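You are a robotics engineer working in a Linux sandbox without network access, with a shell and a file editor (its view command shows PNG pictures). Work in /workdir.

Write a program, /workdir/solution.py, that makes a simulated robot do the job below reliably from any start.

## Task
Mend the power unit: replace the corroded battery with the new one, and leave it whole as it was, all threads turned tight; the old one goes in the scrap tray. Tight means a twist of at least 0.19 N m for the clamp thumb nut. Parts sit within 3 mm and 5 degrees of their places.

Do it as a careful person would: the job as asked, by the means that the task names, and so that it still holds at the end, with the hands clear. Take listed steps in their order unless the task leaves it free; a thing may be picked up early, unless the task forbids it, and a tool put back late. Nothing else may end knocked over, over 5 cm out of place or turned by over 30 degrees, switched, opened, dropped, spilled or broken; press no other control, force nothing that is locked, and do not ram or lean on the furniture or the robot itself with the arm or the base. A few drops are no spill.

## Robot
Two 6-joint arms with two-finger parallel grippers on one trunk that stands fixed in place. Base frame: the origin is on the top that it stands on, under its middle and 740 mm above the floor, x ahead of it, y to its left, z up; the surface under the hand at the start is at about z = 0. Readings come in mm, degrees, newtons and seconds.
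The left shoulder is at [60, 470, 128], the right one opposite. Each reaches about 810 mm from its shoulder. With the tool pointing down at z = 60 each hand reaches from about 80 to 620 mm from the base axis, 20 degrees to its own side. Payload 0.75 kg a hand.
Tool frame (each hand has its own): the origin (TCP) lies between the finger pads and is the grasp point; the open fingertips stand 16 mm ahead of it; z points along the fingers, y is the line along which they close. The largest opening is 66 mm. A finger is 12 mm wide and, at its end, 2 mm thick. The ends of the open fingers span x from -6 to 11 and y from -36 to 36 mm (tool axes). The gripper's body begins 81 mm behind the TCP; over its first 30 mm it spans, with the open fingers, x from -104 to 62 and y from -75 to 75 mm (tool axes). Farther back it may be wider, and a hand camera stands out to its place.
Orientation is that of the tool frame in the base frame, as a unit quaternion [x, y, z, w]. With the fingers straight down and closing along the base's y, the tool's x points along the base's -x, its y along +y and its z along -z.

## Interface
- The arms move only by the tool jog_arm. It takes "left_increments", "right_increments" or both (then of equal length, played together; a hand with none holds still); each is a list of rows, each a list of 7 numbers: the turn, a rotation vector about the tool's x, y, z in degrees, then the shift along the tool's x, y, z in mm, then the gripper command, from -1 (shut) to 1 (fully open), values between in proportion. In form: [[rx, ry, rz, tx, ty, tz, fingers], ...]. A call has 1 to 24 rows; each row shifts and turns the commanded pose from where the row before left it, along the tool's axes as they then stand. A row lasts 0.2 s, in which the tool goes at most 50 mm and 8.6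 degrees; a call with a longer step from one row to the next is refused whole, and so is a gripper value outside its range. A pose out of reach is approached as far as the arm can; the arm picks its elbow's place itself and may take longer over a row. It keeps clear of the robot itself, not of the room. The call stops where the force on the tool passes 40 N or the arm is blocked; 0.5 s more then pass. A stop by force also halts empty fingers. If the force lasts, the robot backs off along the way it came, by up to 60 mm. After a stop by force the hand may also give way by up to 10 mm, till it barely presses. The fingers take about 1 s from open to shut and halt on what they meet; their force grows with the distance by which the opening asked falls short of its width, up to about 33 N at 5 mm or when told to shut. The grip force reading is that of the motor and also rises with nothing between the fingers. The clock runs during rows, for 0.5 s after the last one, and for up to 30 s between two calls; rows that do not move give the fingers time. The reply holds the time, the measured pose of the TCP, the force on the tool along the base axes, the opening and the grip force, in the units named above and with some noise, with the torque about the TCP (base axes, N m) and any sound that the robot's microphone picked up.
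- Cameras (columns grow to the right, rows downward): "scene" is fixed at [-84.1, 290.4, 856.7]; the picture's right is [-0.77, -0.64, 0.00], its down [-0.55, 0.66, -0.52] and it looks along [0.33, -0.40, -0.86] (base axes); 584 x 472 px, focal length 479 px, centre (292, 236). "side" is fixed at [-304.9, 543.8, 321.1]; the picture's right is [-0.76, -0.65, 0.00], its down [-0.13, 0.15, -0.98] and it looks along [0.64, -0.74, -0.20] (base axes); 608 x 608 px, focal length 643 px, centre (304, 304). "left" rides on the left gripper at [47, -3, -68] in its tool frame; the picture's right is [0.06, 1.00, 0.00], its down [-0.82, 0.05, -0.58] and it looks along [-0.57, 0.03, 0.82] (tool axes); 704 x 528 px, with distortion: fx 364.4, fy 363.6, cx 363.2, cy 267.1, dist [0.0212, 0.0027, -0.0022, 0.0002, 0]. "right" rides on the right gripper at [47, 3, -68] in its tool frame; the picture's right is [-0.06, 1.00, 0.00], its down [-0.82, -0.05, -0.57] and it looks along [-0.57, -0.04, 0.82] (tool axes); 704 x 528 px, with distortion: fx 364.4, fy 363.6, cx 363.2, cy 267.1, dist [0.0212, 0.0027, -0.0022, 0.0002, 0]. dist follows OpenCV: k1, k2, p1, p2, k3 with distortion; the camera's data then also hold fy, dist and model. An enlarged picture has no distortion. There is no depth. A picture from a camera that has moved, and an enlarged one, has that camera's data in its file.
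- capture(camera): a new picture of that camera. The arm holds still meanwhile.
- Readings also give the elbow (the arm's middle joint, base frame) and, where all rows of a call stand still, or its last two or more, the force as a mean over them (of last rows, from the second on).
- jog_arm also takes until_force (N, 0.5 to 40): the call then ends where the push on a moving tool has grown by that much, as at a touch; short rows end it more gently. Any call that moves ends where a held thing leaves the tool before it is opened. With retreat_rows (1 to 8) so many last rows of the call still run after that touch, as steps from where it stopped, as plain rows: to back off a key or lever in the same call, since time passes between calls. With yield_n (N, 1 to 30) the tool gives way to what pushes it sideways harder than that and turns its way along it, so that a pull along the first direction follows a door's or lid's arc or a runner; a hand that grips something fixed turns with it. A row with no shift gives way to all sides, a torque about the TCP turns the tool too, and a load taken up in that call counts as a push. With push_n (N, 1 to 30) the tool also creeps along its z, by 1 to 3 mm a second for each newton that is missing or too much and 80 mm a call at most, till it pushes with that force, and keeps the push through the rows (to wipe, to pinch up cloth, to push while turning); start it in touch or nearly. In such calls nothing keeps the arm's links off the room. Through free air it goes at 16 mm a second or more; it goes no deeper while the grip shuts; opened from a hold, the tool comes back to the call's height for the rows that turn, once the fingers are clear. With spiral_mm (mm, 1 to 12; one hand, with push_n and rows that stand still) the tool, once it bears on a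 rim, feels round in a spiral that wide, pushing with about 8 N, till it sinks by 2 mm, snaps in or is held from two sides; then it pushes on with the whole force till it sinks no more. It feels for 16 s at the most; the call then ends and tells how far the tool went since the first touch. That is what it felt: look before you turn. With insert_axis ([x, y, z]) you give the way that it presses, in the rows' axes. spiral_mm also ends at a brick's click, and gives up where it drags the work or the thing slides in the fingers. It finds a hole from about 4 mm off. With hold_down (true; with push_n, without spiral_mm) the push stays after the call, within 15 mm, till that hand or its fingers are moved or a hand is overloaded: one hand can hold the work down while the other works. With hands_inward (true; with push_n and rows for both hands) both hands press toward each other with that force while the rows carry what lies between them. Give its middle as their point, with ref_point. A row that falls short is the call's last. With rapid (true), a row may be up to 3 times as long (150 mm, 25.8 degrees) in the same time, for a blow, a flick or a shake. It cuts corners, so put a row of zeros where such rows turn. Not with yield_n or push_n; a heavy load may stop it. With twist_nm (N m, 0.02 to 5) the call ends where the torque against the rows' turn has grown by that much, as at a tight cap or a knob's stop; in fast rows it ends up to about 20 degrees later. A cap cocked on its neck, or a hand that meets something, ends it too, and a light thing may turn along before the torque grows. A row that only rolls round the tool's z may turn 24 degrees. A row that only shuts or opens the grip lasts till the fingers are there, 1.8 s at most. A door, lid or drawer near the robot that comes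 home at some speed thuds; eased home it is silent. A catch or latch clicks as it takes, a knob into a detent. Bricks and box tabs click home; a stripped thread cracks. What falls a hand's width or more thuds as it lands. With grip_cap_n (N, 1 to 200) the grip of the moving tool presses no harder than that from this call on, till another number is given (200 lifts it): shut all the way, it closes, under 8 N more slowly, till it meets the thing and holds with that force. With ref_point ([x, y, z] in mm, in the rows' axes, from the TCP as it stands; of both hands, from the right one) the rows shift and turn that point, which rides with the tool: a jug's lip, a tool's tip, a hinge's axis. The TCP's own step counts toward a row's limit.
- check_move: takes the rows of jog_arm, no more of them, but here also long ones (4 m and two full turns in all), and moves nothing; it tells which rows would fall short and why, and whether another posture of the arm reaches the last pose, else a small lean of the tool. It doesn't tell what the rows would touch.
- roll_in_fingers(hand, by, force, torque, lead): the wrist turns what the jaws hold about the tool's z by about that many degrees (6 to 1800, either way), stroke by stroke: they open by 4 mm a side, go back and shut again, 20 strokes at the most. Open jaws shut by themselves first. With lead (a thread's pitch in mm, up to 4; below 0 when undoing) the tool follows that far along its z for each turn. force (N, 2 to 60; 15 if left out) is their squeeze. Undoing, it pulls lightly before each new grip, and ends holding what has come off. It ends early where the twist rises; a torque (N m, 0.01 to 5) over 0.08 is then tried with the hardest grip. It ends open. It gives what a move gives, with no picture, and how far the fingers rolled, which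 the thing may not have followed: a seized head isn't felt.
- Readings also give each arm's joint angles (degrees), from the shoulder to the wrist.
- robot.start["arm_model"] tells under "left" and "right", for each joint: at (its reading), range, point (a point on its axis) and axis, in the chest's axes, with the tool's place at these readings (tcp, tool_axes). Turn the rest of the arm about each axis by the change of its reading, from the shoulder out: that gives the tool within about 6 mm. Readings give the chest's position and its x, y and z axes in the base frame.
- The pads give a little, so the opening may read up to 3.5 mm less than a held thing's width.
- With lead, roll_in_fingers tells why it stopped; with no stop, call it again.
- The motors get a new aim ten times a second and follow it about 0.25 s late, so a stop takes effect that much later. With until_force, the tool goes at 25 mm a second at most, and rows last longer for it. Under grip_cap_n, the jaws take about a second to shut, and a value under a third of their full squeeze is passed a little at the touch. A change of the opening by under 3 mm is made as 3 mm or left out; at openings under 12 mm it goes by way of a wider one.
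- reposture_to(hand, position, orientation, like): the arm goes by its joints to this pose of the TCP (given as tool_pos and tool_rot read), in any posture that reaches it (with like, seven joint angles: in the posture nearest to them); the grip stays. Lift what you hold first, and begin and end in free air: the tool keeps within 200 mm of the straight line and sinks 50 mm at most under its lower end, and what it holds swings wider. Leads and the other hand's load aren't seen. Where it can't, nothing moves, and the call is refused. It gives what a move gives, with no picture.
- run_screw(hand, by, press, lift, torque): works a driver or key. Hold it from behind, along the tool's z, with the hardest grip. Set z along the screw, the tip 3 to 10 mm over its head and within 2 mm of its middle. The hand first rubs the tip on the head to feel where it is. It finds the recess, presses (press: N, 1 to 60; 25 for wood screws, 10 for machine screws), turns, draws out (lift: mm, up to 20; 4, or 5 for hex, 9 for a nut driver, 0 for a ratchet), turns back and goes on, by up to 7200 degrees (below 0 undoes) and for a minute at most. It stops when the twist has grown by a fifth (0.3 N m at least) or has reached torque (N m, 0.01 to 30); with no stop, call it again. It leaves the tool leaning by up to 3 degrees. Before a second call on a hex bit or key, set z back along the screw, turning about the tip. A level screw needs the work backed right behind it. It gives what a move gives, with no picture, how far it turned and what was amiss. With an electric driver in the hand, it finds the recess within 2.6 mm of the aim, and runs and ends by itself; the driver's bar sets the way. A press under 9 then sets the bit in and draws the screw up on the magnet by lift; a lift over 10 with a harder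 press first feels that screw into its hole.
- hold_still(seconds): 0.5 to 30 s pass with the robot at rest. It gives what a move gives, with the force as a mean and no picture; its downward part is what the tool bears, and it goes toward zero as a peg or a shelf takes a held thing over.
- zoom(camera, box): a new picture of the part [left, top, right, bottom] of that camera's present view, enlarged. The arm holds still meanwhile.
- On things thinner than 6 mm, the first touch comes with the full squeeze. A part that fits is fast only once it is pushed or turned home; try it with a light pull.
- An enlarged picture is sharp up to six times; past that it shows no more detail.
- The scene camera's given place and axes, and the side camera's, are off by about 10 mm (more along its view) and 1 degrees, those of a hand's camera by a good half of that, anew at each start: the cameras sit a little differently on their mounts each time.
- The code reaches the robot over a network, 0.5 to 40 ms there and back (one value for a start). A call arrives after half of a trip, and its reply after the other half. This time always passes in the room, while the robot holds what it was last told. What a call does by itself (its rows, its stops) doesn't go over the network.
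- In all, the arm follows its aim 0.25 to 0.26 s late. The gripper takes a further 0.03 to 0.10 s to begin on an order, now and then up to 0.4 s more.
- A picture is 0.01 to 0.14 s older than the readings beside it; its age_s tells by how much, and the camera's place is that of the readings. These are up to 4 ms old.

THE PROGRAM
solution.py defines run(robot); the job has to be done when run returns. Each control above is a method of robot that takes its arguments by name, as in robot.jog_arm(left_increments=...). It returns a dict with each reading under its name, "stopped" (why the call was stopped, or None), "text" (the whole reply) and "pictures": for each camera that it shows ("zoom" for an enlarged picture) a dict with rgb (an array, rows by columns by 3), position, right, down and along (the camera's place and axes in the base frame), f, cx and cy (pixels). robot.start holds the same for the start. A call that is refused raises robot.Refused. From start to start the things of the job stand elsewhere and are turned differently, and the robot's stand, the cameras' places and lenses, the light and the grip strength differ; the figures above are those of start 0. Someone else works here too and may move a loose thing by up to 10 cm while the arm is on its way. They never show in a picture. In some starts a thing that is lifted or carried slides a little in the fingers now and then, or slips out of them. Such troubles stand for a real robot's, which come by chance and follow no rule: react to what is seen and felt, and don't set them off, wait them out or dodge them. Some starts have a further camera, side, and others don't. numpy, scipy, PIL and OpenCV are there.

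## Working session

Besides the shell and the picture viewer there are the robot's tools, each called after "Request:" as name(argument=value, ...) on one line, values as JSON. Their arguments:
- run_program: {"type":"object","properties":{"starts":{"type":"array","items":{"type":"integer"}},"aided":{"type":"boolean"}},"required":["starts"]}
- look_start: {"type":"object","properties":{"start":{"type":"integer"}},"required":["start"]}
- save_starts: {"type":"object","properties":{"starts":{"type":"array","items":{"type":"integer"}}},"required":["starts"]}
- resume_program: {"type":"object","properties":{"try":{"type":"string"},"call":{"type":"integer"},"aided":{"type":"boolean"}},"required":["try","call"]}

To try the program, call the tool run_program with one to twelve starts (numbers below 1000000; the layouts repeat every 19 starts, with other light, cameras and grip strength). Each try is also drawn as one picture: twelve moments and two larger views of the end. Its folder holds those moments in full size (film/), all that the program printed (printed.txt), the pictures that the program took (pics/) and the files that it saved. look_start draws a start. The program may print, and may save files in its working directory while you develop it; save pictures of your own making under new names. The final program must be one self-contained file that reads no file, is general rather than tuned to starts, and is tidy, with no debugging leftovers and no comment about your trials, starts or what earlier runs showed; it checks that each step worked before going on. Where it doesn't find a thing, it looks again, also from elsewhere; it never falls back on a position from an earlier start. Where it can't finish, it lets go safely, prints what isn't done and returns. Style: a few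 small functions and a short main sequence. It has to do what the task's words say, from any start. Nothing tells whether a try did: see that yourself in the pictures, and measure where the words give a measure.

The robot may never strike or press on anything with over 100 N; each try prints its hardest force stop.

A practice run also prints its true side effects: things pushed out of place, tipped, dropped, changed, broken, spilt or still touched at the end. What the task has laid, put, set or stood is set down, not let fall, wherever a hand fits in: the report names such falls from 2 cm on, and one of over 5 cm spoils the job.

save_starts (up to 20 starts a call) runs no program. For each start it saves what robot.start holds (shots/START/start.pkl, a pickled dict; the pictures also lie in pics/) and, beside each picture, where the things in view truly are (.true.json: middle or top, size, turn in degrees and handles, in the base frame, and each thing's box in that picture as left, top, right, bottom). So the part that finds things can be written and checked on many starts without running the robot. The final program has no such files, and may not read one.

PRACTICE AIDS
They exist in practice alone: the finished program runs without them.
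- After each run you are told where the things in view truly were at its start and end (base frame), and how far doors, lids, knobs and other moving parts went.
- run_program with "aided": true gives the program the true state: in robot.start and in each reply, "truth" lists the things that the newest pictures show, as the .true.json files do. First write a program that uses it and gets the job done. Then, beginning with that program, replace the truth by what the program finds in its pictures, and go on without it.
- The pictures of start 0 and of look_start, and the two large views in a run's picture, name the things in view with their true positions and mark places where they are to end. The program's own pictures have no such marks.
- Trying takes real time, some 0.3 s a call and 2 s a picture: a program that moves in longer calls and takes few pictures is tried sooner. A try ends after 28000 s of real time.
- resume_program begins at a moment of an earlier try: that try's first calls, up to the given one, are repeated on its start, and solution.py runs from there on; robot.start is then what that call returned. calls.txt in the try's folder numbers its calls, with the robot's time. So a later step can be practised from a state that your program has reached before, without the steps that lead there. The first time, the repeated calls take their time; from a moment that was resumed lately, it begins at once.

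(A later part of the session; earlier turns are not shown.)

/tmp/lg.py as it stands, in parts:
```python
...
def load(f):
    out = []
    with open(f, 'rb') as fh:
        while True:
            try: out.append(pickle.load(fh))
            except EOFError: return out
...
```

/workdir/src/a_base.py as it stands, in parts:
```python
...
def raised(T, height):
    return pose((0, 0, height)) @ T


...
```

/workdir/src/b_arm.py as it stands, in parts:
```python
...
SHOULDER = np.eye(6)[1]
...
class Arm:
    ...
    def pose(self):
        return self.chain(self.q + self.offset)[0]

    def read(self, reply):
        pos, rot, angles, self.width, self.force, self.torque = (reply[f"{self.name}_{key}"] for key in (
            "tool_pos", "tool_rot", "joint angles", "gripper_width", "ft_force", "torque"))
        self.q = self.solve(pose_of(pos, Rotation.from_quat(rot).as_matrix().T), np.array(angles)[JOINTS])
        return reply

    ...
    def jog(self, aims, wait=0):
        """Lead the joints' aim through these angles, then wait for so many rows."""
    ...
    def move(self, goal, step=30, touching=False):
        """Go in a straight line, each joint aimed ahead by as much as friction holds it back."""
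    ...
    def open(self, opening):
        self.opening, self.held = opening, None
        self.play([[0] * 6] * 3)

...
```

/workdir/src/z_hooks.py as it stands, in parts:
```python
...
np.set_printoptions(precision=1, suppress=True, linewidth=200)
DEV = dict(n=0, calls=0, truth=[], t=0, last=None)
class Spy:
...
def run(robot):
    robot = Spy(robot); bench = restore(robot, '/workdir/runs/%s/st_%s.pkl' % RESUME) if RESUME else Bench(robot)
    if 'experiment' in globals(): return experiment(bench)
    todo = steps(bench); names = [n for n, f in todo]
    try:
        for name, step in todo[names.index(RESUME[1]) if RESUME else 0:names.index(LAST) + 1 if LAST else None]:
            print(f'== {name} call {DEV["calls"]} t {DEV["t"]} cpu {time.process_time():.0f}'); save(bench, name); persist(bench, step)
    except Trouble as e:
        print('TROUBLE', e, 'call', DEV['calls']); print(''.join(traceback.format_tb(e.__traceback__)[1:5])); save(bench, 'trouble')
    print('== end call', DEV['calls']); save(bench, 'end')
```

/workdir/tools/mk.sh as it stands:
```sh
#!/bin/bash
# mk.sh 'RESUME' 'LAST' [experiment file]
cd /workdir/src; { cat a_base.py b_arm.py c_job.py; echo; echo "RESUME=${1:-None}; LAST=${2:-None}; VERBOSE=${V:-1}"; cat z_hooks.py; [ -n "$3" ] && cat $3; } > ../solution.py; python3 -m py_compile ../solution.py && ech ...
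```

```bash
cd /workdir; for s in 1 3 4; do echo; echo START $s; cut -c1-200 runs/057_start$s/printed.txt | sed -n '20,260p' | grep -v "power uni q" | grep -v "  tw #" | head -80; done
```

```text
START 1
   cal right [-0.3 -0.5  0.1 -1.2 -0.4  0.9] [ 0.9  0.   0.2  0.1 -0.3  0. ] res [0.6 0.6 0.3 0.6 0.3 0.4]
   cal left [-0.5  0.4 -0.6  1.6 -0.9 -2.9] [-0.3 -1.4  0.1  0.   0.   0. ] res [0.4 0.5 0.4 0.3 0.3]
   spot [280   0] [ 278. -353.    0.] 0.96
   spot [ 278. -353.] [ 303. -342.  180.] 0.95
  L013 #34 scrap tra q0.78 d [ 0.4 -0.3 -0.7 -0.1 -0.2 -1.1] at [ 302.6 -341.7   -0.7    0.4   -0.1  178.9] [ 301 -340   15]y-90t0
   spot [280   0] [ 414.   87. -159.] 0.79
   spot [414.  87.] [ 439.   83. -162.] 0.85
  L014 #38 new batte q0.95 d [-1.4  1.1 -0.6 -0.2  0.1  1.4] at [ 440.7   82.4   -0.6    0.1    0.3 -160.6] [435  88  28]y110t0
== fetch call 38 t 82.7 cpu 13
   place new battery [-77.5 134.5   0. ] 0.0 s
  L015 #41 new batte q0.60 d [-2.7 -1.7  0.6  0.4  0.5  0.1] at [ 442.7   84.9   -0.     0.9   -0.2 -160.5] [435  88  28]y110t0
  L016 #46 new batte q0.66 d [ 1.3  0.4 -0.7  0.5 -0.3 -0.3] at [ 441.6   84.1   -0.7    0.6   -0.9 -160.8] [435  88  28]y110t0
   settle left 8 [ 0.5 -0.3  0.  -0.  -0.1  0. ] [ 0.1  0.5 -0.3  0.1  0.5 -0.1] [0.2 1.  0.2 0.  0.1 0.3]
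   closed left 42.6 [  -0.4   -0.    48.  -127.3 -127.3    0. ]
  L017 #58 new batte q0.60 d [-1.2 -2.5 -0.8 -1.2 -0.2 -0.2] at [ 438.7   87.5   -0.5   -0.6    1.6 -161. ] [433  90  29]y111t1
  L018 #64 new batte q0.63 d [-0.1  0.2  0.2  0.3 -0.2  0.4] at [193.1  46.5  18.5   0.1  -0.7  -1.2] [187  51  47]y-90t1
   lower [ 0.3 -0.3 -0.6 -0.2 -0.2 -0.3] F [0.4, -1.5, 8.2]
== conn call 74 t 136.4 cpu 14
   place connector [-87.5  -5.5   0. ] 0.1 s
   closed right 12.8 [  -0.8    0.    28.5  127.3 -127.3   -0. ]
    #90 jog_arm  ['heard: pop']
  L021 #92 connector q0.73 d [ 0.4 -0.1  1.1 -0.7  0.1  0.2] at [294.1 -90.8  78.7  -2.5   0.7  -1.4] [289 -85  91]y-90t2
  L022 #96 connector q0.79 d [ 0.1 -0.1 -0.1  0.3 -0.  -0.1] at [179.1 -88.1  16.7   0.5  -0.3  -1.5] [173 -83  31]y-90t1
   lower [ 1.1 -0.6 -0.4 -0.3 -0.  -0.3] F [-0.8, -0.8, 7.5]
== nut0 call 105 t 180.1 cpu 15
   place thumb nut [ -57.8 -134.9    0. ] 0.1 s
   gives False [0.8, 0.2, -1.0]
   gives True [0.4, 1.2, -0.1]
  L025 #174 thumb nut q0.54 d [-1.  -0.2 -0.  -0.  -0.   0. ] at [ 265.4 -153.6   96.7    0.1    1.6 -140. ] [263 -12  75]y-90t0 [ 262 -149  103]y7t2
  L026 #177 thumb nut q0.30 d [-0. -1.  0. -0. -0.  0.] at [ 210.1 -221.5   11.7   -0.3    0.    -1.3] [263 -12  75]y-90t0 [ 206 -216   18]y-124t1
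   lower [ 0.8 -0.4 -0.2 -0.4  0.2  0.1] F [-0.8, -0.9, 9.7]
== nut1 call 185 t 308.8 cpu 16
   place thumb nut [-139.4   15.    90. ] 0.1 s
   settle right 7 [ 0.   0.7  0.3  0.3  0.1 -0. ] [-0.   0.7 -0.2 -0.5  0.1  0.1] [0.2 0.9 0.5 0.2 0.1 0.2]
   gives False [-0.9, -3.9, -4.7]
   gives True [1.4, 2.5, -0.3]
  L029 #260 thumb nut q0.57 d [-0.8 -0.2  0.  -0.  -0.   0. ] at [ 268.2  -16.    96.3   -0.5    0.3 -131.3] [262 -11 102]y17t1 [ 206 -215    6]y-125t0
  L030 #264 thumb nut q0.49 d [-0.2  0.7  0.   0.  -0.  -0. ] at [130.9 -72.6  16.   -0.1  -0.3  88.3] [124 -67  24]y147t0 [ 206 -215    6]y-125t0
   lower [ 1.8  2.1 -1.5  0.3  0.1 -0.3] F [-0.8, -2.5, 9.4]
== bar call 274 t 451.6 cpu 18
   place clamp bar [-147.4  -74.5   90. ] 0.1 s
   closed right 16.8 [   0.7   -0.    19.   127.3 -127.3   -0. ]
  L033 #291 clamp bar q0.88 d [ 0.3 -1.   0.5 -0.4 -0.1 -0.1] at [267.5 -85.6  90.5   0.1  -0.3  -1. ] [263 -80  96]y-90t0
  L034 #296 clamp bar q0.84 d [ 0.  -1.5  0.6  0.3 -0.   0.1] at [ 123.3 -160.7   10.4   -0.1    0.4   89. ] [ 116 -155   16]y1t0
   lower [ 0.4 -1.1 -0.6  0.  -0.1 -0.1] F [-0.7, -1.5, 13.8]
== old call 305 t 496.6 cpu 19
   closed right 42.6 [   0.1   -0.    48.4  127.3 -127.3   -0. ]
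  L037 #322 old batte q0.51 d [ 0.3 -0.9 -0.4 -0.   0.  -0.1] at [266.3 -88.7  20.6  -1.4   0.4  -1.7] [261 -82  49]y-90t2
  L038 #327 old batte q0.54 d [ 0.2 -0.3  0.3 -0.3 -0.2  0. ] at [ 302.4 -340.6   15.6    1.2   -0.   179. ] [ 301 -336   42]y91t1
   lower [ 1.3 -0.1  1.8 -0.  -0.4  0.1] F [1.9, -0.8, 12.1]
== NEW call 335 t 545.0 cpu 21
  L039 #340 new batte q0.74 d [ 4.7 -1.2 -2.  -0.2 -1.1  0.4] at [195.2  48.2  -2.   -0.2  -1.1  -1.1] [187  53  28]y-90t0
   settle right 13 [ 0.1  0.2  0.3 -0.   0.  -0.1] [ 0.   0.8 -0.5 -0.8  0.3 -0. ] [0.1 0.8 0.4 0.2 0.3 0.3]
  L040 #355 new batte q0.82 d [ 0.2 -0.3  0.1 -0.3 -0.1 -0.4] at [195.4  47.9  -1.8  -0.5  -1.2  -1.5] [187  53  28]y-90t0
   settle right 8 [ 0.   0.3 -0.9  0.1 -0.   0.1] [ 0.   0.6  0.3 -0.8  0.1 -0. ] [0.1 0.9 0.3 0.2 0.2 0.3]
   closed right 42.6 [  -0.4    0.    47.7  127.3 -127.3   -0. ]
  L041 #367 new batte q0.80 d [ 1.  -0.1 -0.3  0.2 -0.7 -0.2] at [194.6  45.7   5.8  -1.3  -1.7  -1.6] [186  51  35]y-90t1
    #369 jog_arm  ['stops so far: 1', 'stopped in row 4 (right hand): the arm was blocked; the commanded pose is now the measured one']
trouble: stopped in row 4 (right hand): the arm was blocked; the commanded pose is now the measured one
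TROUBLE stopped in row 4 (right hand): the arm was blocked; the commanded pose is now the measured one call 369
  File "solution.py", line 937, in persist
    return step()
  File "solution.py", line 953, in <lambda>
    ("NEW", lambda: put_in(bench, bench.new)), ("BAR", lambda: put_in(bench, bench.bar)),
                    ~~~~~~^^^^^^^^^^^^^^^^^^
  File "solution.py", line 917, in put_in
    line_up(bench, arm, part)
    ~~~~~~~^^^^^^^^^^^^^^^^^^
  File "solution.py", line 889, in line_up
    arm.travel(raised(entry(), 25))
    ~~~~~~~~~~^^^^^^^^^^^^^^^^^^^^^

== end call 369

START 3
   cal right [-1.1 -0.3  0.3  1.8 -1.9  1. ] [ 0.5  0.2  0.  -0.1  0.   0. ] res [0.5 0.4 0.3 0.2 0.4 0.3]
   cal left [-0.7  0.2 -0.1 -0.3 -1.1 -0.2] [ 0.6 -1.  -0.1 -0.1  0.2  0. ] res [0.2 0.5 0.9 0.1 0.2]
   spot [280   0] [ 268. -378.    0.] 0.93
   spot [ 268. -378.] [ 307. -392.    0.] 0.95
  L013 #34 scrap tra q0.65 d [ 3.6  0.2 -1.5 -0.   0.1 -0.3] at [ 310.6 -391.8   -1.5   -0.     0.1   -0.3] [ 301 -390   15]y-90t0
   spot [280   0] [341. 126.  63.] 0.77
   spot [341. 126.] [393. 122.  60.] 0.8
  L014 #38 new batte q0.64 d [ 5.2 -0.1 -0.5 -0.2 -0.2  1.3] at [395.7 126.5  -0.5  -0.   -0.3  61.3] [385 121  28]y-28t0
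== fetch call 38 t 82.7 cpu 13
   place new battery [-81.6 191.2  -0. ] 0.0 s
  L015 #41 new batte q0.81 d [-4.1  0.6 -1.   0.3 -0.8  0.1] at [393.3 123.2  -1.5   0.7  -0.9  61.4] [385 121  28]y-28t0
  L016 #45 new batte q0.84 d [ 0.8  0.3  0.1  0.2 -0.2  0.1] at [393.4 124.   -1.4   1.   -0.9  61.5] [385 121  28]y-28t0
   settle left 13 [-0.7 -0.5  1.3 -0.   0.1 -0.1] [-0.2  0.1  0.4  0.4 -0.2 -0. ] [0.2 1.1 0.3 0.1 0.3 0.4]
   closed left 42.8 [  -0.8   -0.    49.4 -127.3 -127.3    0. ]
  L017 #62 new batte q0.76 d [-0.3  0.6 -0.2 -0.6 -0.3 -0. ] at [389.2 126.8   4.7   2.7  -1.   61.1] [381 123  34]y-29t2
  L018 #66 new batte q0.74 d [-0.2 -0.2  0.  -0.2  0.2  0. ] at [190.9  59.1  11.    0.1   0.   -0.4] [183  61  40]y-90t2
   lower [ 0.4 -0.5 -0.4 -0.4 -0.6  0.6] F [-0.2, 1.2, 7.3]
== conn call 75 t 129.7 cpu 14
   place connector [-91.6   1.2  -0. ] 0.1 s
   closed right 12.8 [  -0.     0.    28.1  127.3 -127.3   -0. ]
    #89 jog_arm  ['heard: pop']
  L021 #91 connector q0.66 d [ 0.1 -0.6  0.8 -0.9 -0.1 -0.1] at [ 302.3 -129.4   86.1   -1.     0.    -0.2] [ 294 -128   99]y-90t1
  L022 #95 connector q0.77 d [-0.   0.1 -0.3  0.1 -0.   0. ] at [ 180.7 -129.6   15.3    0.1   -0.3   -0.3] [ 172 -130   28]y-90t0
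   lower [ 0.5  0.   0.5  0.1  0.  -0.2] F [-1.7, -3.7, 11.5]
== nut0 call 104 t 171.0 cpu 15
   place thumb nut [ -51.4 -128.9    0. ] 0.1 s
   gives False [0.5, 2.3, 0.0]
   gives True [-0.3, -1.2, -2.1]
  L025 #172 thumb nut q0.63 d [0.8 0.2 0.  0.  0.  0. ] at [ 269.4 -198.5  101.8    0.3    1.1 -144.5] [263 -62  75]y-90t0 [ 261 -198  107]y41t1
  L026 #175 thumb nut q0.30 d [ 0.3  0.5  0.   0.  -0.   0. ] at [ 219.  -259.7   12.2   -0.1    0.3   -0.9] [263 -62  75]y-90t0 [ 212 -259   18]y-86t0
   lower [-0.2 -0.6  0.4 -0.1  0.2 -0.2] F [-0.9, -0.9, 9.6]
== nut1 call 183 t 299.5 cpu 17
   place thumb nut [-91.1  90.6   0. ] 0.1 s
   gives False [1.3, -0.5, 0.8]
   gives True [-1.2, -2.5, -1.4]
  L029 #256 thumb nut q0.57 d [-1.8  0.2  0.  -0.   0.  -0. ] at [ 274.2  -54.3  101.5    1.     0.9 -134.5] [263 -55 104]y36t1 [ 212 -259    6]y-86t0
  L030 #260 thumb nut q0.35 d [-0.5 -0.7  0.  -0.  -0.  -0. ] at [180.6 -40.5  14.   -0.1  -0.   -0.6] [172 -38  16]y-95t0 [ 212 -259    6]y-86t0
   lower [ 0.6 -0.6  4.4 -0.1 -0.2  0.2] F [0.9, 0.2, 9.1]
== bar call 266 t 431.9 cpu 18
   place clamp bar [-131.8  -69.     0. ] 0.1 s
   closed right 16.8 [   0.3   -0.    18.7  127.3 -127.3   -0. ]
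  L033 #283 clamp bar q0.91 d [-0.2 -0.6  0.2 -0.6 -0.1 -0. ] at [ 269.1 -133.7   85.3   -0.     0.    -0.2] [ 261 -132   90]y-90t0
  L034 #287 clamp bar q0.93 d [-0.   0.4  0.3 -0.4 -0.  -0. ] at [ 140.  -197.    17.    -0.6   -0.1   -0.4] [ 132 -197   22]y-90t0
   lower [ 1.3  0.3  0.5  0.  -0.  -0.4] F [-1.7, -2.0, 16.0]
== old call 294 t 469.2 cpu 19
   closed right 42.8 [  -0.6    0.    48.2  127.3 -127.3   -0. ]
  L037 #310 old batte q0.70 d [ 0.4 -1.1 -0.2  0.  -0.7  0.2] at [ 265.5 -138.    21.1   -1.7    1.2   -0.7] [ 258 -136   49]y-90t2
  L038 #314 old batte q0.69 d [ 0.6 -0.1  0.  -0.1 -0.8  0.1] at [ 307.9 -389.    14.6    0.3   -0.    -0.5] [ 302 -388   43]y-90t1
   lower [1.  0.2 0.7 0.2 0.1 0. ] F [-3.8, 0.9, 13.9]
== NEW call 321 t 505.7 cpu 21
  L039 #325 new batte q0.65 d [ 1.  -0.4  0.  -0.1 -0.   0. ] at [191.9  58.7   0.   -0.1  -0.    0.3] [182  59  28]y-89t0
  L040 #332 new batte q0.82 d [ 0.6  0.4  0.1  0.2 -0.2  0. ] at [192.5  59.1   0.1   0.2  -0.3   0.3] [182  59  28]y-89t0
   closed right 42.8 [   0.1   -0.    47.   127.3 -127.3   -0. ]
  L041 #341 new batte q0.65 d [ 0.2 -1.   0.5 -0.2 -0.4  0.2] at [190.4  58.3   8.1  -0.7  -0.4   0.4] [180  58  35]y-89t1
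    #343 jog_arm  ['stops so far: 1', 'stopped in row 4 (right hand): the arm was blocked; the commanded pose is now the measured one']
trouble: stopped in row 4 (right hand): the arm was blocked; the commanded pose is now the measured one
TROUBLE stopped in row 4 (right hand): the arm was blocked; the commanded pose is now the measured one call 343
  File "solution.py", line 937, in persist
    return step()
  File "solution.py", line 953, in <lambda>
    ("NEW", lambda: put_in(bench, bench.new)), ("BAR", lambda: put_in(bench, bench.bar)),
                    ~~~~~~^^^^^^^^^^^^^^^^^^
  File "solution.py", line 917, in put_in
    line_up(bench, arm, part)
    ~~~~~~~^^^^^^^^^^^^^^^^^^
  File "solution.py", line 889, in line_up
    arm.travel(raised(entry(), 25))
    ~~~~~~~~~~^^^^^^^^^^^^^^^^^^^^^

== end call 343

START 4
   cal right [ 1.8  0.  -0.5 -4.  -0.3 -2.7] [ 0.4  0.4 -0.1  0.1  0.2 -0. ] res [0.  0.3 0.4 0.3 0.4 0.4]
   cal left [-0.7 -0.1  0.1  0.7  1.3  0.1] [ 0.1 -0.9 -0.1  0.2  0.1 -0. ] res [0.1 0.6 0.1 0.1 0.3]
   spot [280   0] [ 324. -294.   -0.] 0.94
   spot [ 324. -294.] [ 300. -290.  180.] 0.96
  L013 #34 scrap tra q0.94 d [-1.5 -0.8  0.4  0.2 -0.2 -0.4] at [ 301.5 -289.2    0.4    0.4    0.3  179.6] [ 301 -290   15]y-90t0
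   spot [280   0] [436. 221.  57.] 0.62
   spot [436. 221.] [394. 210.  57.] 0.76
  L014 #38 new batte q0.73 d [-0.6 -0.2  1.  -0.1 -0.   0.1] at [393.9 209.4   1.   -0.1  -0.1  57.1] [397 210  28]y-33t0
== fetch call 38 t 82.8 cpu 13
   place new battery [-91.5 101.2   0. ] 0.0 s
  L015 #41 new batte q0.62 d [ 0.9 -0.5 -1.2  0.2 -0.6  0.2] at [394.8 209.9  -0.2   0.4  -0.5  57.3] [397 210  28]y-33t0
  L016 #46 new batte q0.63 d [-0.  -0.5 -0.2 -0.1  0.1 -0. ] at [395.2 209.7  -0.4   0.2  -0.4  57.3] [397 210  28]y-33t0
   closed left 42.6 [  -0.7   -0.    47.9 -127.3 -127.3    0. ]
  L017 #55 new batte q0.68 d [-0.6  1.   0.3 -0.3 -0.5  0.1] at [392.1 212.7   4.7   1.8  -0.6  57.3] [394 211  32]y-33t1
  L018 #59 new batte q0.72 d [ 0.5  0.   0.1 -0.1 -0.7 -0. ] at [173.7  70.6  13.7   0.3  -1.1  -0.2] [174  73  42]y-90t1
   lower [ 1.9 -0.4 -0.3 -0.1 -0.3  0.3] F [-1.2, 2.6, 11.1]
== conn call 69 t 120.9 cpu 14
   place connector [-91.5  -8.8   0. ] 0.1 s
   closed right 12.9 [  -0.4    0.    28.2  127.3 -127.3   -0. ]
    #84 jog_arm  ['heard: pop']
  L021 #86 connector q0.66 d [-0.  -0.6 -0.5 -1.1 -0.1  0.1] at [289.4 -33.2  82.1  -2.2   0.3  -0.2] [291 -32  94]y-90t2
  L022 #90 connector q0.77 d [ 0.  -0.2 -0.2  0.6 -0.  -0.2] at [170.5 -38.6  20.1   1.3  -0.1  -0.6] [171 -35  34]y-90t2
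   lower [-1.  -0.3 -0.4  0.1 -0.   0.2] F [-0.8, -0.3, 7.3]
== nut0 call 98 t 163.1 cpu 15
   place thumb nut [ -52.1 -128.9    0. ] 0.1 s
   gives False [-2.2, -1.3, -4.3]
   gives True [-0.2, -0.1, -1.1]
  L025 #174 thumb nut q0.59 d [-1.   0.3  0.  -0.   0.   0. ] at [ 263.5  -97.1   98.5    1.3    0.7 -132. ] [263  38  75]y-90t0 [264 -96 102]y33t1
  L026 #177 thumb nut q0.37 d [-0.2 -1.   0.  -0.   0.   0. ] at [ 211.5 -160.7   13.4   -0.1    0.2   -0.4] [263  38  75]y-90t0 [ 211 -156   18]y-105t0
   lower [ 1.  -0.8  2.1  0.1  0.1  0. ] F [0.0, 1.3, 8.0]
== nut1 call 183 t 297.9 cpu 16
   place thumb nut [ -2.7 191.7   0. ] 0.1 s
   gives False [-0.8, 1.9, -4.0]
   gives True [-0.6, 1.5, -1.1]
  L029 #257 thumb nut q0.33 d [ 0.5 -1.   0.  -0.  -0.  -0. ] at [260.3  34.1 107.8   0.1   0.7 100.1] [262  37 111]y32t1 [ 211 -158    6]y-105t0
  L030 #261 thumb nut q0.55 d [-1.  -0.5  0.   0.   0.   0. ] at [260.4 159.1  11.1  -0.   -0.   -0.5] [262 159  15]y-159t1 [ 211 -158    6]y-105t0
   lower [-0.5 -0.3  2.4  0.3  0.2 -0.1] F [0.0, -1.3, 7.8]
== bar call 267 t 437.0 cpu 18
   place clamp bar [-141.5  -78.1    0. ] 0.1 s
   closed right 16.8 [  -0.3    0.    18.2  127.3 -127.3   -0. ]
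  L033 #282 clamp bar q0.90 d [-0.2 -0.5 -0.3 -0.4 -0.  -0.3] at [262.5 -32.8  82.9  -1.3  -0.4  -0.3] [264 -31  88]y-90t1
  L034 #286 clamp bar q0.91 d [ 0.   0.3  0.4 -0.5 -0.   0. ] at [ 121.  -109.8   14.5   -0.3   -0.2   -0.5] [ 121 -106   20]y-90t1
   lower [-1.5  0.6 -0.7  0.3 -0.2 -0.2] F [0.0, -2.9, 14.3]
== old call 295 t 477.2 cpu 19
   closed right 42.6 [  -0.4    0.    47.3  127.3 -127.3   -0. ]
  L037 #311 old batte q0.57 d [-0.1 -0.9 -0.5  0.  -0.1 -0.7] at [260.3 -34.5  17.4  -1.    0.3  -0.3] [262 -32  46]y-90t1
  L038 #316 old batte q0.53 d [ 0.3 -0.1  0.2 -0.1 -0.4  0.1] at [ 301.7 -289.2   17.4    1.4   -0.2  179.2] [ 301 -287   44]y90t0
   lower [ 0.9 -0.4  0.3  0.1 -0.1 -0.1] F [-1.6, -1.6, 17.4]
== NEW call 325 t 522.6 cpu 21
   place new battery [-92.1 101.8   0. ] 0.0 s
  L039 #330 new batte q0.55 d [ 1.3 -0.9 -1.4 -0.1 -0.3 -0.2] at [173.5  68.6  -1.4  -0.1  -0.3   0. ] [175  71  28]y-90t0
  L040 #335 new batte q0.63 d [ 0.3  0.7  0.5  0.2  0.  -0. ] at [173.8  69.3  -1.    0.1  -0.3  -0. ] [175  71  28]y-90t0
   closed left 42.6 [   0.3    0.    46.9 -127.3 -127.3    0. ]
  L041 #341 new batte q0.56 d [-0.3  0.7  0.2 -0.2 -1.1  0.2] at [178.3  70.5   5.5   0.8  -1.3   0.1] [179  72  34]y-90t1
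  L042 #343 new batte q0.64 d [ 0.3  0.1  0.   0.1 -0.4 -0. ] at [171.4  73.7   8.    1.3  -0.1  -0.4] [172  75  36]y-90t2
   lower [ 1.8 -0.8 -0.2 -0.4  0.   0.4] F [-1.8, 0.8, 11.3]
  L043 #359 new batte q0.71 d [ 2.2 -1.7 -2.3 -0.4 -0.7 -0.2] at [174.   67.2  -2.3  -0.4  -0.7  -0.1] [175  70  28]y-90t0
  L044 #365 new batte q0.78 d [ 0.   0.1 -0.1  0.2 -0.  -0. ] at [174.   67.3  -2.4  -0.2  -0.7  -0.1] [175  70  28]y-90t0
   closed right 42.6 [   0.4   -0.    50.   127.3 -127.3   -0. ]
  L045 #373 new batte q0.70 d [-0.2 -0.4 -0.1  0.  -0.  -0.1] at [172.5  63.8   5.8  -1.1  -0.5  -0.2] [174  67  36]y-90t1
    #375 jog_arm  ['stops so far: 1', 'stopped in row 4 (right hand): the arm was blocked; the commanded pose is now the measured one']
trouble: stopped in row 4 (right hand): the arm was blocked; the commanded pose is now the measured one
TROUBLE stopped in row 4 (right hand): the arm was blocked; the commanded pose is now the measured one call 375
  File "solution.py", line 937, in persist
    return step()
  File "solution.py", line 953, in <lambda>
    ("NEW", lambda: put_in(bench, bench.new)), ("BAR", lambda: put_in(bench, bench.bar)),
                    ~~~~~~^^^^^^^^^^^^^^^^^^
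  File "solution.py", line 917, in put_in
    line_up(bench, arm, part)
    ~~~~~~~^^^^^^^^^^^^^^^^^^
  File "solution.py", line 889, in line_up
    arm.travel(raised(entry(), 25))
    ~~~~~~~~~~^^^^^^^^^^^^^^^^^^^^^

== end call 375
```

```bash
cd /workdir; cat tools/lg.py; python3 tools/lg.py 057_start1 363 370; python3 tools/lg.py 057_start3 338 344; python3 - <<'E'
import pickle
f=open('/workdir/runs/057_start1/log.pkl','rb')
try:
    while True:
        n,k,kw,r=pickle.load(f)
        if n in (366,368,369): print(n,kw, r['right_joint angles'], r['right_elbow'])
except EOFError: pass
E
```

```text
import sys, pickle, numpy as np
def load(f):
    out = []
    with open(f, 'rb') as fh:
        while True:
            try: out.append(pickle.load(fh))
            except EOFError: return out
run, a, b = sys.argv[1], int(sys.argv[2]), int(sys.argv[3]); key = sys.argv[4] if len(sys.argv) > 4 else 'zzz'
for n, k, kw, r in load(f'/workdir/runs/{run}/log.pkl'):
    if a <= n <= b:
        h = 'left' if 'left_increments' in kw or kw.get('hand') == 'left' else 'right'
        rows = kw.get(h + '_increments', [[0]*7])
        print(n, k[:3], h[0], r.get('time'), len(rows), np.round(np.sum(rows, 0)[:6], 1).tolist(), round(rows[-1][6], 2), '->', r[h + '_tool_pos'], 'w', r[h + '_gripper_width'], r[h + '_grasp_force'], 'F', r[h + '_ft_force'], 'T', r[h+'_torque'][2], (r['stopped'] or '')[:60], [(t['centre'], t['tilt']) for t in r.get('truth', []) if key in t['name']])
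363 jog r 585.9 1 [0.1, -0.5, -0.1, -2.1, -0.3, -1.7] 0.91 -> [187.7, 48.5, 40.8] w 62.6 0.0 F [0.7, 1.2, -0.1] T 0.01  []
364 jog r 587.4 3 [0.0, 0.0, 0.0, 0.0, 0.0, 0.0] -1.0 -> [187.7, 47.8, 41.4] w 42.6 33.0 F [1.3, 2.4, 2.3] T 0.03  []
365 jog r 588.9 5 [0.2, -1.0, -0.0, -1.5, -0.5, -15.3] -1.0 -> [187.1, 47.2, 44.7] w 42.6 33.1 F [-0.7, -4.8, -7.3] T 0.01  []
366 jog r 590.6 6 [-0.2, 0.5, -0.0, 0.8, 0.8, -8.3] -1.0 -> [186.9, 46.1, 49.3] w 42.6 32.5 F [-1.7, -4.0, -7.6] T 0.0  []
368 jog r 592.9 8 [-0.4, 1.8, -0.8, 1.6, 2.1, -71.2] -1.0 -> [184.9, 48.4, 130.3] w 42.6 32.8 F [-1.4, -7.4, -8.9] T -0.02  []
369 jog r 594.2 9 [-0.7, -3.6, 0.5, 132.9, -75.1, -13.7] -1.0 -> [212.8, -7.5, 55.3] w 42.6 32.9 F [0.5, 0.7, -3.7] T -0.03 stopped in row 4 (right hand): the arm was blocked; the comm []
338 jog r 528.2 3 [0.0, 0.0, 0.0, 0.0, 0.0, 0.0] -1.0 -> [186.2, 54.7, 46.3] w 42.8 32.8 F [-0.5, -4.1, 0.3] T 0.02  []
339 jog r 529.7 5 [0.2, -1.2, 0.1, -2.0, -0.7, -16.8] -1.0 -> [185.1, 56.2, 50.7] w 42.8 32.8 F [2.6, 6.6, -4.0] T -0.05  []
340 jog r 531.5 6 [0.1, -0.1, 0.0, -1.2, 0.9, -9.5] -1.0 -> [184.5, 54.7, 53.7] w 42.8 33.5 F [-1.5, -4.5, -7.1] T 0.01  []
342 jog r 533.9 8 [-0.6, 2.2, 0.3, 3.4, -0.4, -66.8] -1.0 -> [183.7, 56.8, 136.3] w 42.8 32.4 F [-2.4, -10.0, -7.8] T -0.01  []
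343 jog r 535.1 11 [-0.2, -2.0, 0.2, 195.5, -74.9, -7.0] -1.0 -> [200.5, 5.9, 52.7] w 42.8 33.1 F [-1.8, -8.3, -6.2] T 0.02 stopped in row 4 (right hand): the arm was blocked; the comm []
366 {'right_increments': [[-0.161, 0.487, -0.002, 0.66, 0.63, -1.61, -1.0], [-0.003, -0.001, -0.017, 0.05, 0.06, -3.34, -1.0], [-0.003, -0.0, -0.017, 0.05, 0.06, -3.34, -1.0], [0, 0, 0, 0, 0, 0, -1.0], [0, 0, 0, 0, 0, 0, -1.0], [0, 0, 0, 0, 0, 0, -1.0]]} [76.3, 42.1, 0.0, 59.8, -0.1, 80.3, -13.3] [118.0, -232.1, 311.1]
368 {'right_increments': [[-0.0, 0.01, -0.335, 0.3, 1.14, -16.73, -1.0], [-0.006, -0.002, -0.098, 0.46, 0.35, -17.86, -1.0], [-0.004, -0.001, -0.105, 0.47, 0.34, -17.85, -1.0], [-0.003, -0.002, -0.112, 0.48, 0.32, -17.84, -1.0], [-0.43, 1.76, -0.101, -0.07, -0.04, -0.94, -1.0], [0, 0, 0, 0, 0, 0, -1.0], [0, 0, 0, 0, 0, 0, -1.0], [0, 0, 0, 0, 0, 0, -1.0]]} [76.5, 42.0, 0.0, 44.5, -0.1, 96.7, -13.7] [117.1, -231.9, 310.8]
369 {'right_increments': [[-0.241, -1.156, -0.029, 22.67, -11.24, -5.92, -1.0], [-0.185, -0.459, 0.088, 22.2, -12.65, -1.08, -1.0], [-0.138, -0.476, 0.09, 22.12, -12.72, -1.33, -1.0], [-0.091, -0.492, 0.099, 22.03, -12.76, -1.57, -1.0], [-0.042, -0.502, 0.111, 21.96, -12.83, -1.81, -1.0], [0.01, -0.509, 0.124, 21.87, -12.88, -2.03, -1.0], [0, 0, 0, 0, 0, 0, -1.0], [0, 0, 0, 0, 0, 0, -1.0], [0, 0, 0, 0, 0, 0, -1.0]]} [71.3, 38.8, 0.0, 65.4, 0.9, 86.9, -19.2] [134.9, -248.0, 324.9]
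```

View /workdir/runs/057_start5/film.png

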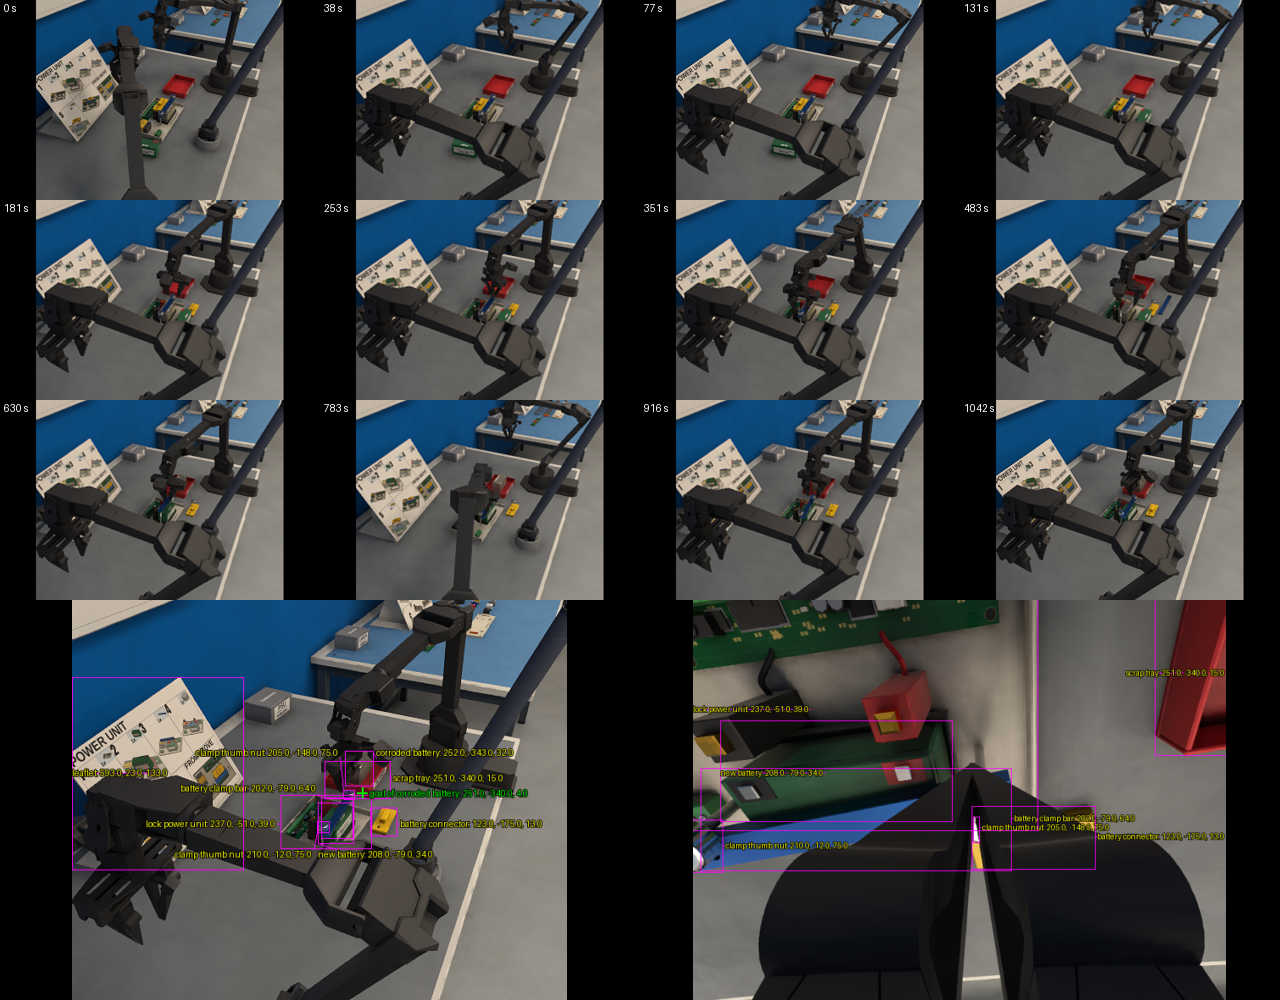

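```bash
cd /workdir; python3 tools/lg.py 057_start5 668 683 bar | cut -c1-250;  python3 tools/lg.py 057_start5 408 423 bar | cut -c1-250; ls runs/057_start5/film
```

```text
668 jog r 1028.0 5 [-0.0, 1.7, 0.4, 2.8, -0.5, 28.7] 0.33 -> [205.5, -149.7, 90.5] w 43.8 0.0 F [0.2, 0.1, 2.1] T -0.02  [([206.0, -79.0, 64.0], 0)]
669 jog r 1029.3 4 [0.1, -0.2, -0.7, -3.5, -2.2, -4.1] 0.33 -> [206.7, -149.0, 90.8] w 43.8 0.1 F [-2.0, -4.6, -1.6] T -0.02  [([206.0, -79.0, 64.0], 0)]
670 jog r 1030.0 1 [0.2, -0.9, 0.2, 0.6, 0.8, -5.3] 0.33 -> [206.7, -149.2, 91.0] w 43.8 0.1 F [-1.2, -1.0, -2.0] T 0.0  [([206.0, -79.0, 64.0], 0)]
671 jog r 1031.1 3 [0.0, 0.0, 0.0, 0.0, 0.0, 0.0] 0.33 -> [206.8, -149.1, 91.3] w 43.8 0.0 F [-0.7, -0.2, -2.1] T 0.0  [([206.0, -79.0, 64.0], 0)]
672 jog r 1033.0 7 [0.0, 0.0, -143.5, 0.0, 0.0, 0.0] 0.33 -> [207.1, -147.8, 92.0] w 43.8 0.1 F [0.3, -0.3, -0.1] T 0.0  [([206.0, -79.0, 64.0], 0)]
673 jog r 1033.8 1 [0.1, 0.3, 0.9, 1.2, -0.5, -1.2] 0.33 -> [207.5, -147.8, 92.1] w 43.8 0.1 F [-1.0, -1.7, -1.0] T -0.02  [([206.0, -79.0, 64.0], 0)]
674 jog r 1035.3 3 [0.0, 0.0, 0.0, 0.0, 0.0, 0.0] -1.0 -> [207.4, -147.6, 92.2] w 23.0 32.8 F [-1.4, -2.2, -5.9] T -0.02  [([206.0, -79.0, 64.0], 0)]
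675 jog r 1036.2 1 [0.0, 0.0, 14.1, 0.0, 0.0, 0.0] -1.0 -> [207.6, -147.5, 92.4] w 22.9 33.0 F [1.2, 0.1, -1.0] T 0.4  [([206.0, -79.0, 64.0], 0)]
676 jog r 1036.9 1 [0.0, 0.0, 4.0, 0.0, 0.0, 0.0] -1.0 -> [208.2, -147.3, 92.3] w 23.2 33.4 F [1.4, 0.0, -0.5] T 0.38  [([206.0, -79.0, 64.0], 0)]
677 jog r 1037.6 1 [0.0, 0.0, 4.0, 0.0, 0.0, 0.0] -1.0 -> [208.9, -147.2, 92.6] w 23.4 33.1 F [3.1, 0.9, -2.2] T 0.39  [([206.0, -79.0, 64.0], 0)]
678 jog r 1038.3 1 [0.0, 0.0, 4.0, 0.0, 0.0, 0.0] -1.0 -> [209.7, -147.0, 92.4] w 23.0 32.8 F [4.8, 2.2, -3.0] T 0.17  [([206.0, -79.0, 64.0], 0)]
679 jog r 1039.2 1 [0.0, 0.0, 10.0, 0.0, 0.0, 0.0] -1.0 -> [211.8, -147.2, 92.9] w 22.1 33.0 F [5.3, 2.2, -1.8] T 0.28  [([206.0, -79.0, 64.0], 0)]
680 jog r 1039.9 1 [0.0, 0.0, 5.6, 0.0, 0.0, 0.0] -1.0 -> [212.5, -147.3, 92.7] w 21.9 32.3 F [4.4, -2.0, -0.5] T 0.29  [([206.0, -79.0, 64.0], 0)]
681 jog r 1040.6 1 [0.0, 0.0, 5.2, 0.0, 0.0, 0.0] -1.0 -> [213.7, -147.5, 93.4] w 13.1 32.8 F [6.6, -0.9, 1.1] T 0.11  [([202.0, -79.0, 64.0], 0)]
682 jog r 1041.7 1 [0.0, 0.0, 12.4, 0.0, 0.0, 0.0] -1.0 -> [216.1, -147.6, 94.3] w 0.0 25.8 F [1.2, 0.1, -0.9] T -0.01 stopped in row 1 (right hand): the held thing left the tool; [([202.0, -79.0, 64.0], 0)]
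408 jog r 631.0 1 [0.4, -1.4, -0.1, -3.7, -0.3, -7.1] -1.0 -> [209.4, -85.3, 105.8] w 16.8 33.3 F [0.0, 1.6, -0.2] T 0.04  [([213.0, -82.0, 89.0], 1)]
410 jog r 632.6 4 [-0.4, 0.7, -0.3, -1.3, 0.1, 4.4] -1.0 -> [208.7, -83.6, 107.3] w 16.8 32.6 F [-2.3, -4.0, -2.5] T -0.04  [([213.0, -80.0, 91.0], 2)]
411 jog r 633.9 4 [0.1, 0.3, 0.4, 2.8, -1.9, 5.4] -1.0 -> [210.1, -83.2, 107.2] w 16.8 33.2 F [0.0, 0.6, 1.3] T 0.03  [([214.0, -79.0, 90.0], 2)]
412 jog r 635.2 4 [-0.1, 0.6, -0.4, -0.3, 3.1, 0.4] -1.0 -> [209.1, -82.8, 104.9] w 16.8 33.7 F [-0.5, -1.4, -0.1] T -0.01  [([213.0, -79.0, 88.0], 2)]
413 jog r 636.6 4 [0.1, -0.6, 0.3, 0.6, -2.2, -5.4] -1.0 -> [209.8, -83.9, 104.9] w 16.8 32.7 F [-1.1, -0.4, -0.9] T -0.03  [([214.0, -81.0, 88.0], 1)]
414 jog r 637.3 1 [0.1, -0.3, -0.3, -1.6, 0.5, -0.1] -1.0 -> [209.8, -84.0, 104.9] w 16.8 33.5 F [0.8, 1.0, 0.2] T 0.02  [([214.0, -81.0, 88.0], 1)]
415 jog r 638.8 5 [-0.6, 1.9, 0.2, 1.8, -0.7, 14.0] -1.0 -> [209.7, -84.5, 98.1] w 16.8 32.7 F [-1.9, -2.7, 2.5] T 0.03  [([214.0, -81.0, 81.0], 0)]
416 jog r 639.5 1 [0.2, -1.0, -0.1, -0.6, 0.3, -7.3] -1.0 -> [209.9, -84.3, 98.1] w 16.8 33.1 F [1.0, 2.1, 0.1] T -0.03  [([214.0, -81.0, 81.0], 0)]
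417 jog r 658.2 3 [0, 0, 0, 0, 0, 0] -1 -> [208.4, -84.5, 79.9] w 16.8 33.3 F [0.9, -7.6, 10.4] T 0.08  [([212.0, -81.0, 64.0], 0)]
418 jog r 659.8 5 [-0.2, 0.8, 0.1, 1.2, -0.1, 6.0] -1.0 -> [208.3, -84.0, 79.8] w 16.8 33.0 F [0.9, -8.3, 15.7] T 0.03  [([212.0, -80.0, 64.0], 0)]
419 jog r 660.7 1 [-1.0, 0.7, -0.2, -1.9, 3.4, -2.4] -1.0 -> [208.2, -83.6, 79.8] w 16.8 33.0 F [2.3, -9.6, 12.5] T 0.05  [([212.0, -80.0, 64.0], 0)]
420 jog r 661.4 1 [0.0, 0.0, 0.0, 0.1, -0.2, 2.0] -1.0 -> [208.1, -83.4, 79.7] w 16.8 32.8 F [2.4, -10.5, 15.5] T 0.0  [([212.0, -80.0, 64.0], 0)]
421 jog r 662.1 1 [0.4, -0.5, 0.0, -2.5, 0.7, -9.6] -1.0 -> [208.4, -82.8, 79.7] w 16.8 33.1 F [2.8, -7.5, 3.6] T 0.0  [([212.0, -80.0, 64.0], 0)]
422 jog r 663.4 3 [0.0, 0.0, 0.0, 0.0, 0.0, 0.0] 0.03 -> [200.9, -81.2, 78.4] w 33.8 0.1 F [-2.1, -6.3, 2.3] T -0.02  [([212.0, -80.0, 64.0], 0)]
423 jog r 665.5 8 [-0.7, -0.2, -0.8, -4.4, 10.9, -39.9] 0.03 -> [192.5, -78.5, 101.6] w 33.8 0.1 F [0.5, 0.1, -3.3] T 0.03  [([207.0, -80.0, 64.0], 0)]
00_0s.png
01_38s.png
02_77s.png
03_131s.png
04_181s.png
05_253s.png
06_351s.png
07_483s.png
08_630s.png
09_783s.png
10_916s.png
11_1042s.png
```

```bash
cd /workdir; python3 - <<'E'
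import pickle,cv2,numpy as np
ims=[]
for r,t in (('057_start5','L045'),('057_start0','L047'),('057_start5','L058'),('057_start5','L066')):
    d=pickle.load(open(f'runs/{r}/{t}.pkl','rb')); im=cv2.imdecode(d['rgb'],1)[:,:,::-1]; ims.append(im)
cv2.imwrite('/tmp/a.png',np.vstack([np.hstack(ims[:2]),np.hstack(ims[2:])]))
E
```

```text
(no output)
```

View /tmp/a.png

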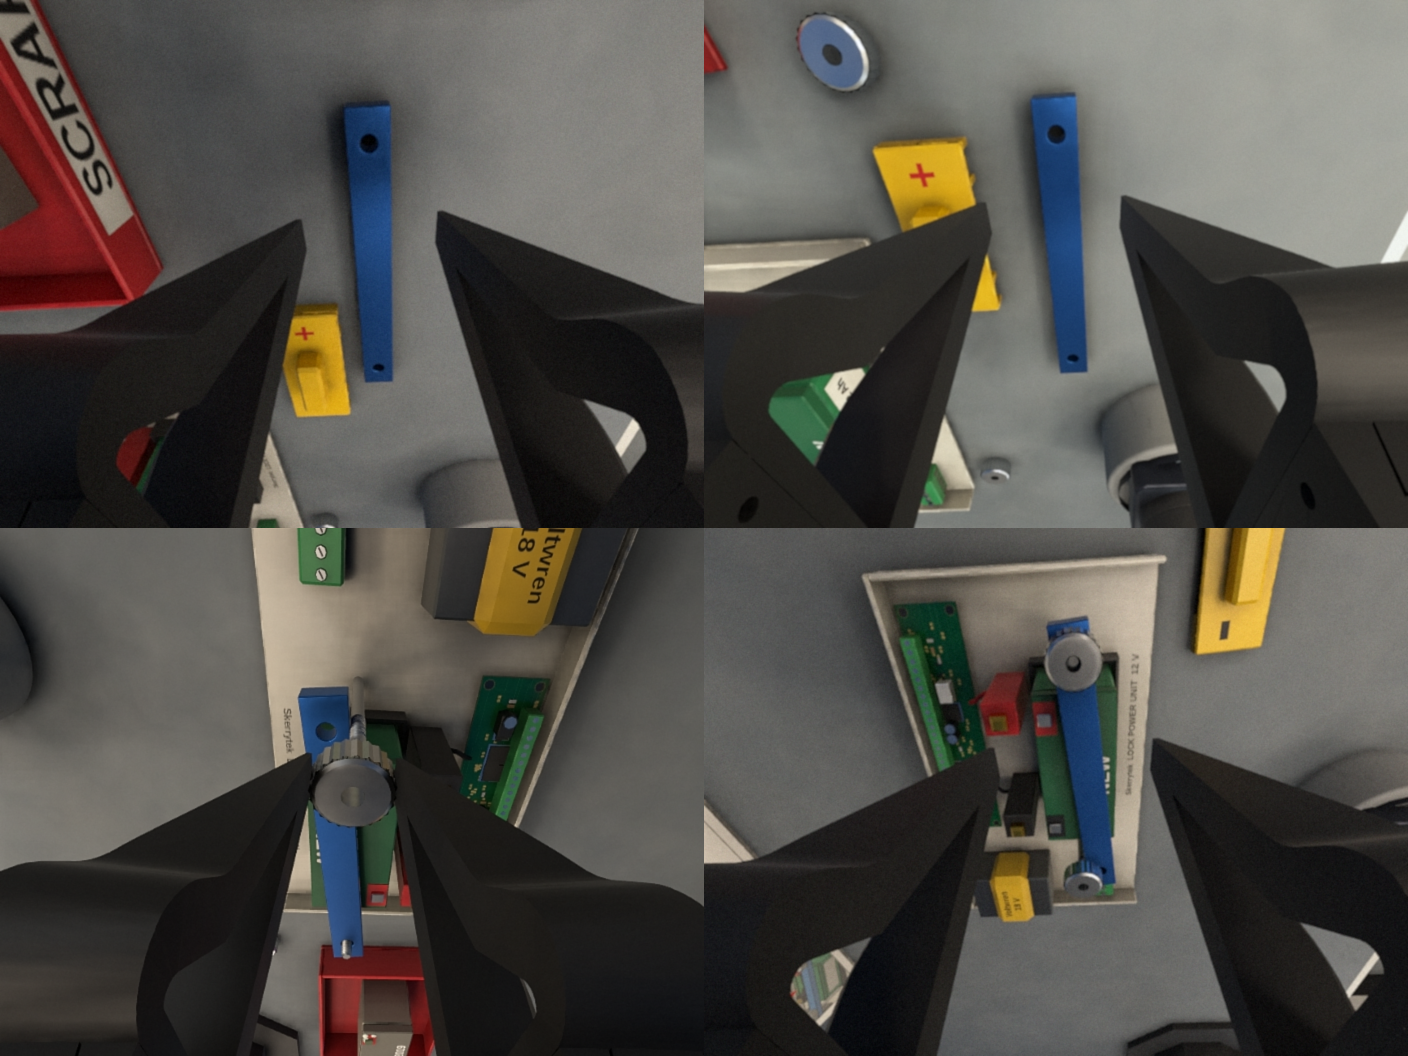

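```bash
cd /workdir; python3 - <<'E'
import re
p='src/z_hooks.py'; s=open(p).read()
s=s.replace("DEV = dict(n=0,","_print = print\ndef print(*a, **k):\n    with open('dbg.txt', 'a') as fh: _print(*a, file=fh, **k)\nDEV = dict(n=0,")
s=s.replace("print('TROUBLE', e, 'call', DEV['calls']);","_print('TROUBLE', e, DEV['calls']); print('TROUBLE', e, 'call', DEV['calls']);")
open(p,'w').write(s)
E
cat > src/x4.py <<'E'
def experiment(bench):
    arm = bench.arms[0]; arm.aim = arm.q.copy(); q0 = arm.q.copy()
    def go(d, n, wait=0):
        t = DEV['t']; a = arm.aim
        try: arm.jog([a + np.array(d) * (k + 1) / n for k in range(n)], wait)
        except Trouble as e: print('stop', e)
        print(d, n, 'dt', round(DEV['t'] - t, 1), 'dq', arm.q - q0, 'aim', arm.aim - q0, arm.pose[:3, 3], arm.force)
    z = np.zeros(6)
    go(z, 1)
    for loaded in (1, 0):
        for n in (10, 5, 3):
            go(SHOULDER * -10, n); go(z, 1); go(z, 1); go(z, 1); go(z, 4)
            go(q0 - arm.aim, 8, 3)
        E = np.eye(6)[2]
        for n in (5, 3):
            go(E * -10, n); go(z, 1); go(z, 1)
            go(q0 - arm.aim, 8, 3)
        if loaded:
            arm.move(raised(arm.pose, -80), step=5); arm.open(66); arm.move(raised(arm.pose, 80), step=5); go(q0 - arm.aim, 8, 3)
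E
tools/mk.sh '("057_start1","trouble")' None x4.py; tail -3 runs/057_start1/calls.txt | cut -c1-150
```

```text
built
367 590.6 s capture
368 592.9 s jog_arm
369 594.2 s jog_arm
```

Request:
resume_program(try="057_start1", call=368, aided=true)

```text
start 1: the program ran to its end; ended at 677 s after 57 calls; force stops 0; side effects: none; picture: runs/058_start1/film.png
truly, at the start (base frame, mm): new battery middle [435.0, 88.0, 28.0], turned 110.0 degrees; battery clamp bar middle [263.0, -80.0, 64.0], turned -90.0 degrees; clamp thumb nut middle [263.0, -12.0, 75.0], turned -90.0 degrees; clamp thumb nut middle [263.0, -148.0, 75.0], turned -90.0 degrees; battery connector middle [292.0, -80.0, 72.0], turned -90.0 degrees; corroded battery middle [263.0, -80.0, 35.0], turned -90.0 degrees; scrap tray top [301.0, -340.0, 4.0], turned -90.0 degrees; lock power unit middle [291.0, -50.0, 39.0], turned -90.0 degrees; scrap tray middle [301.0, -340.0, 15.0], turned -90.0 degrees; leaflet middle [643.0, -8.0, 133.0], turned -89.0 degrees
truly, at the end (base frame, mm): new battery middle [181.0, 57.0, 28.0], turned -89.0 degrees; battery clamp bar middle [112.0, -156.0, 5.0], turned 0.0 degrees; clamp thumb nut middle [124.0, -62.0, 6.0], turned 147.0 degrees; clamp thumb nut middle [206.0, -215.0, 6.0], turned -125.0 degrees; battery connector middle [174.0, -85.0, 13.0], turned -90.0 degrees; corroded battery middle [302.0, -338.0, 32.0], turned 91.0 degrees; scrap tray top [301.0, -340.0, 4.0], turned -90.0 degrees; lock power unit middle [291.0, -50.0, 39.0], turned -90.0 degrees; scrap tray middle [301.0, -340.0, 15.0], turned -90.0 degrees
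```

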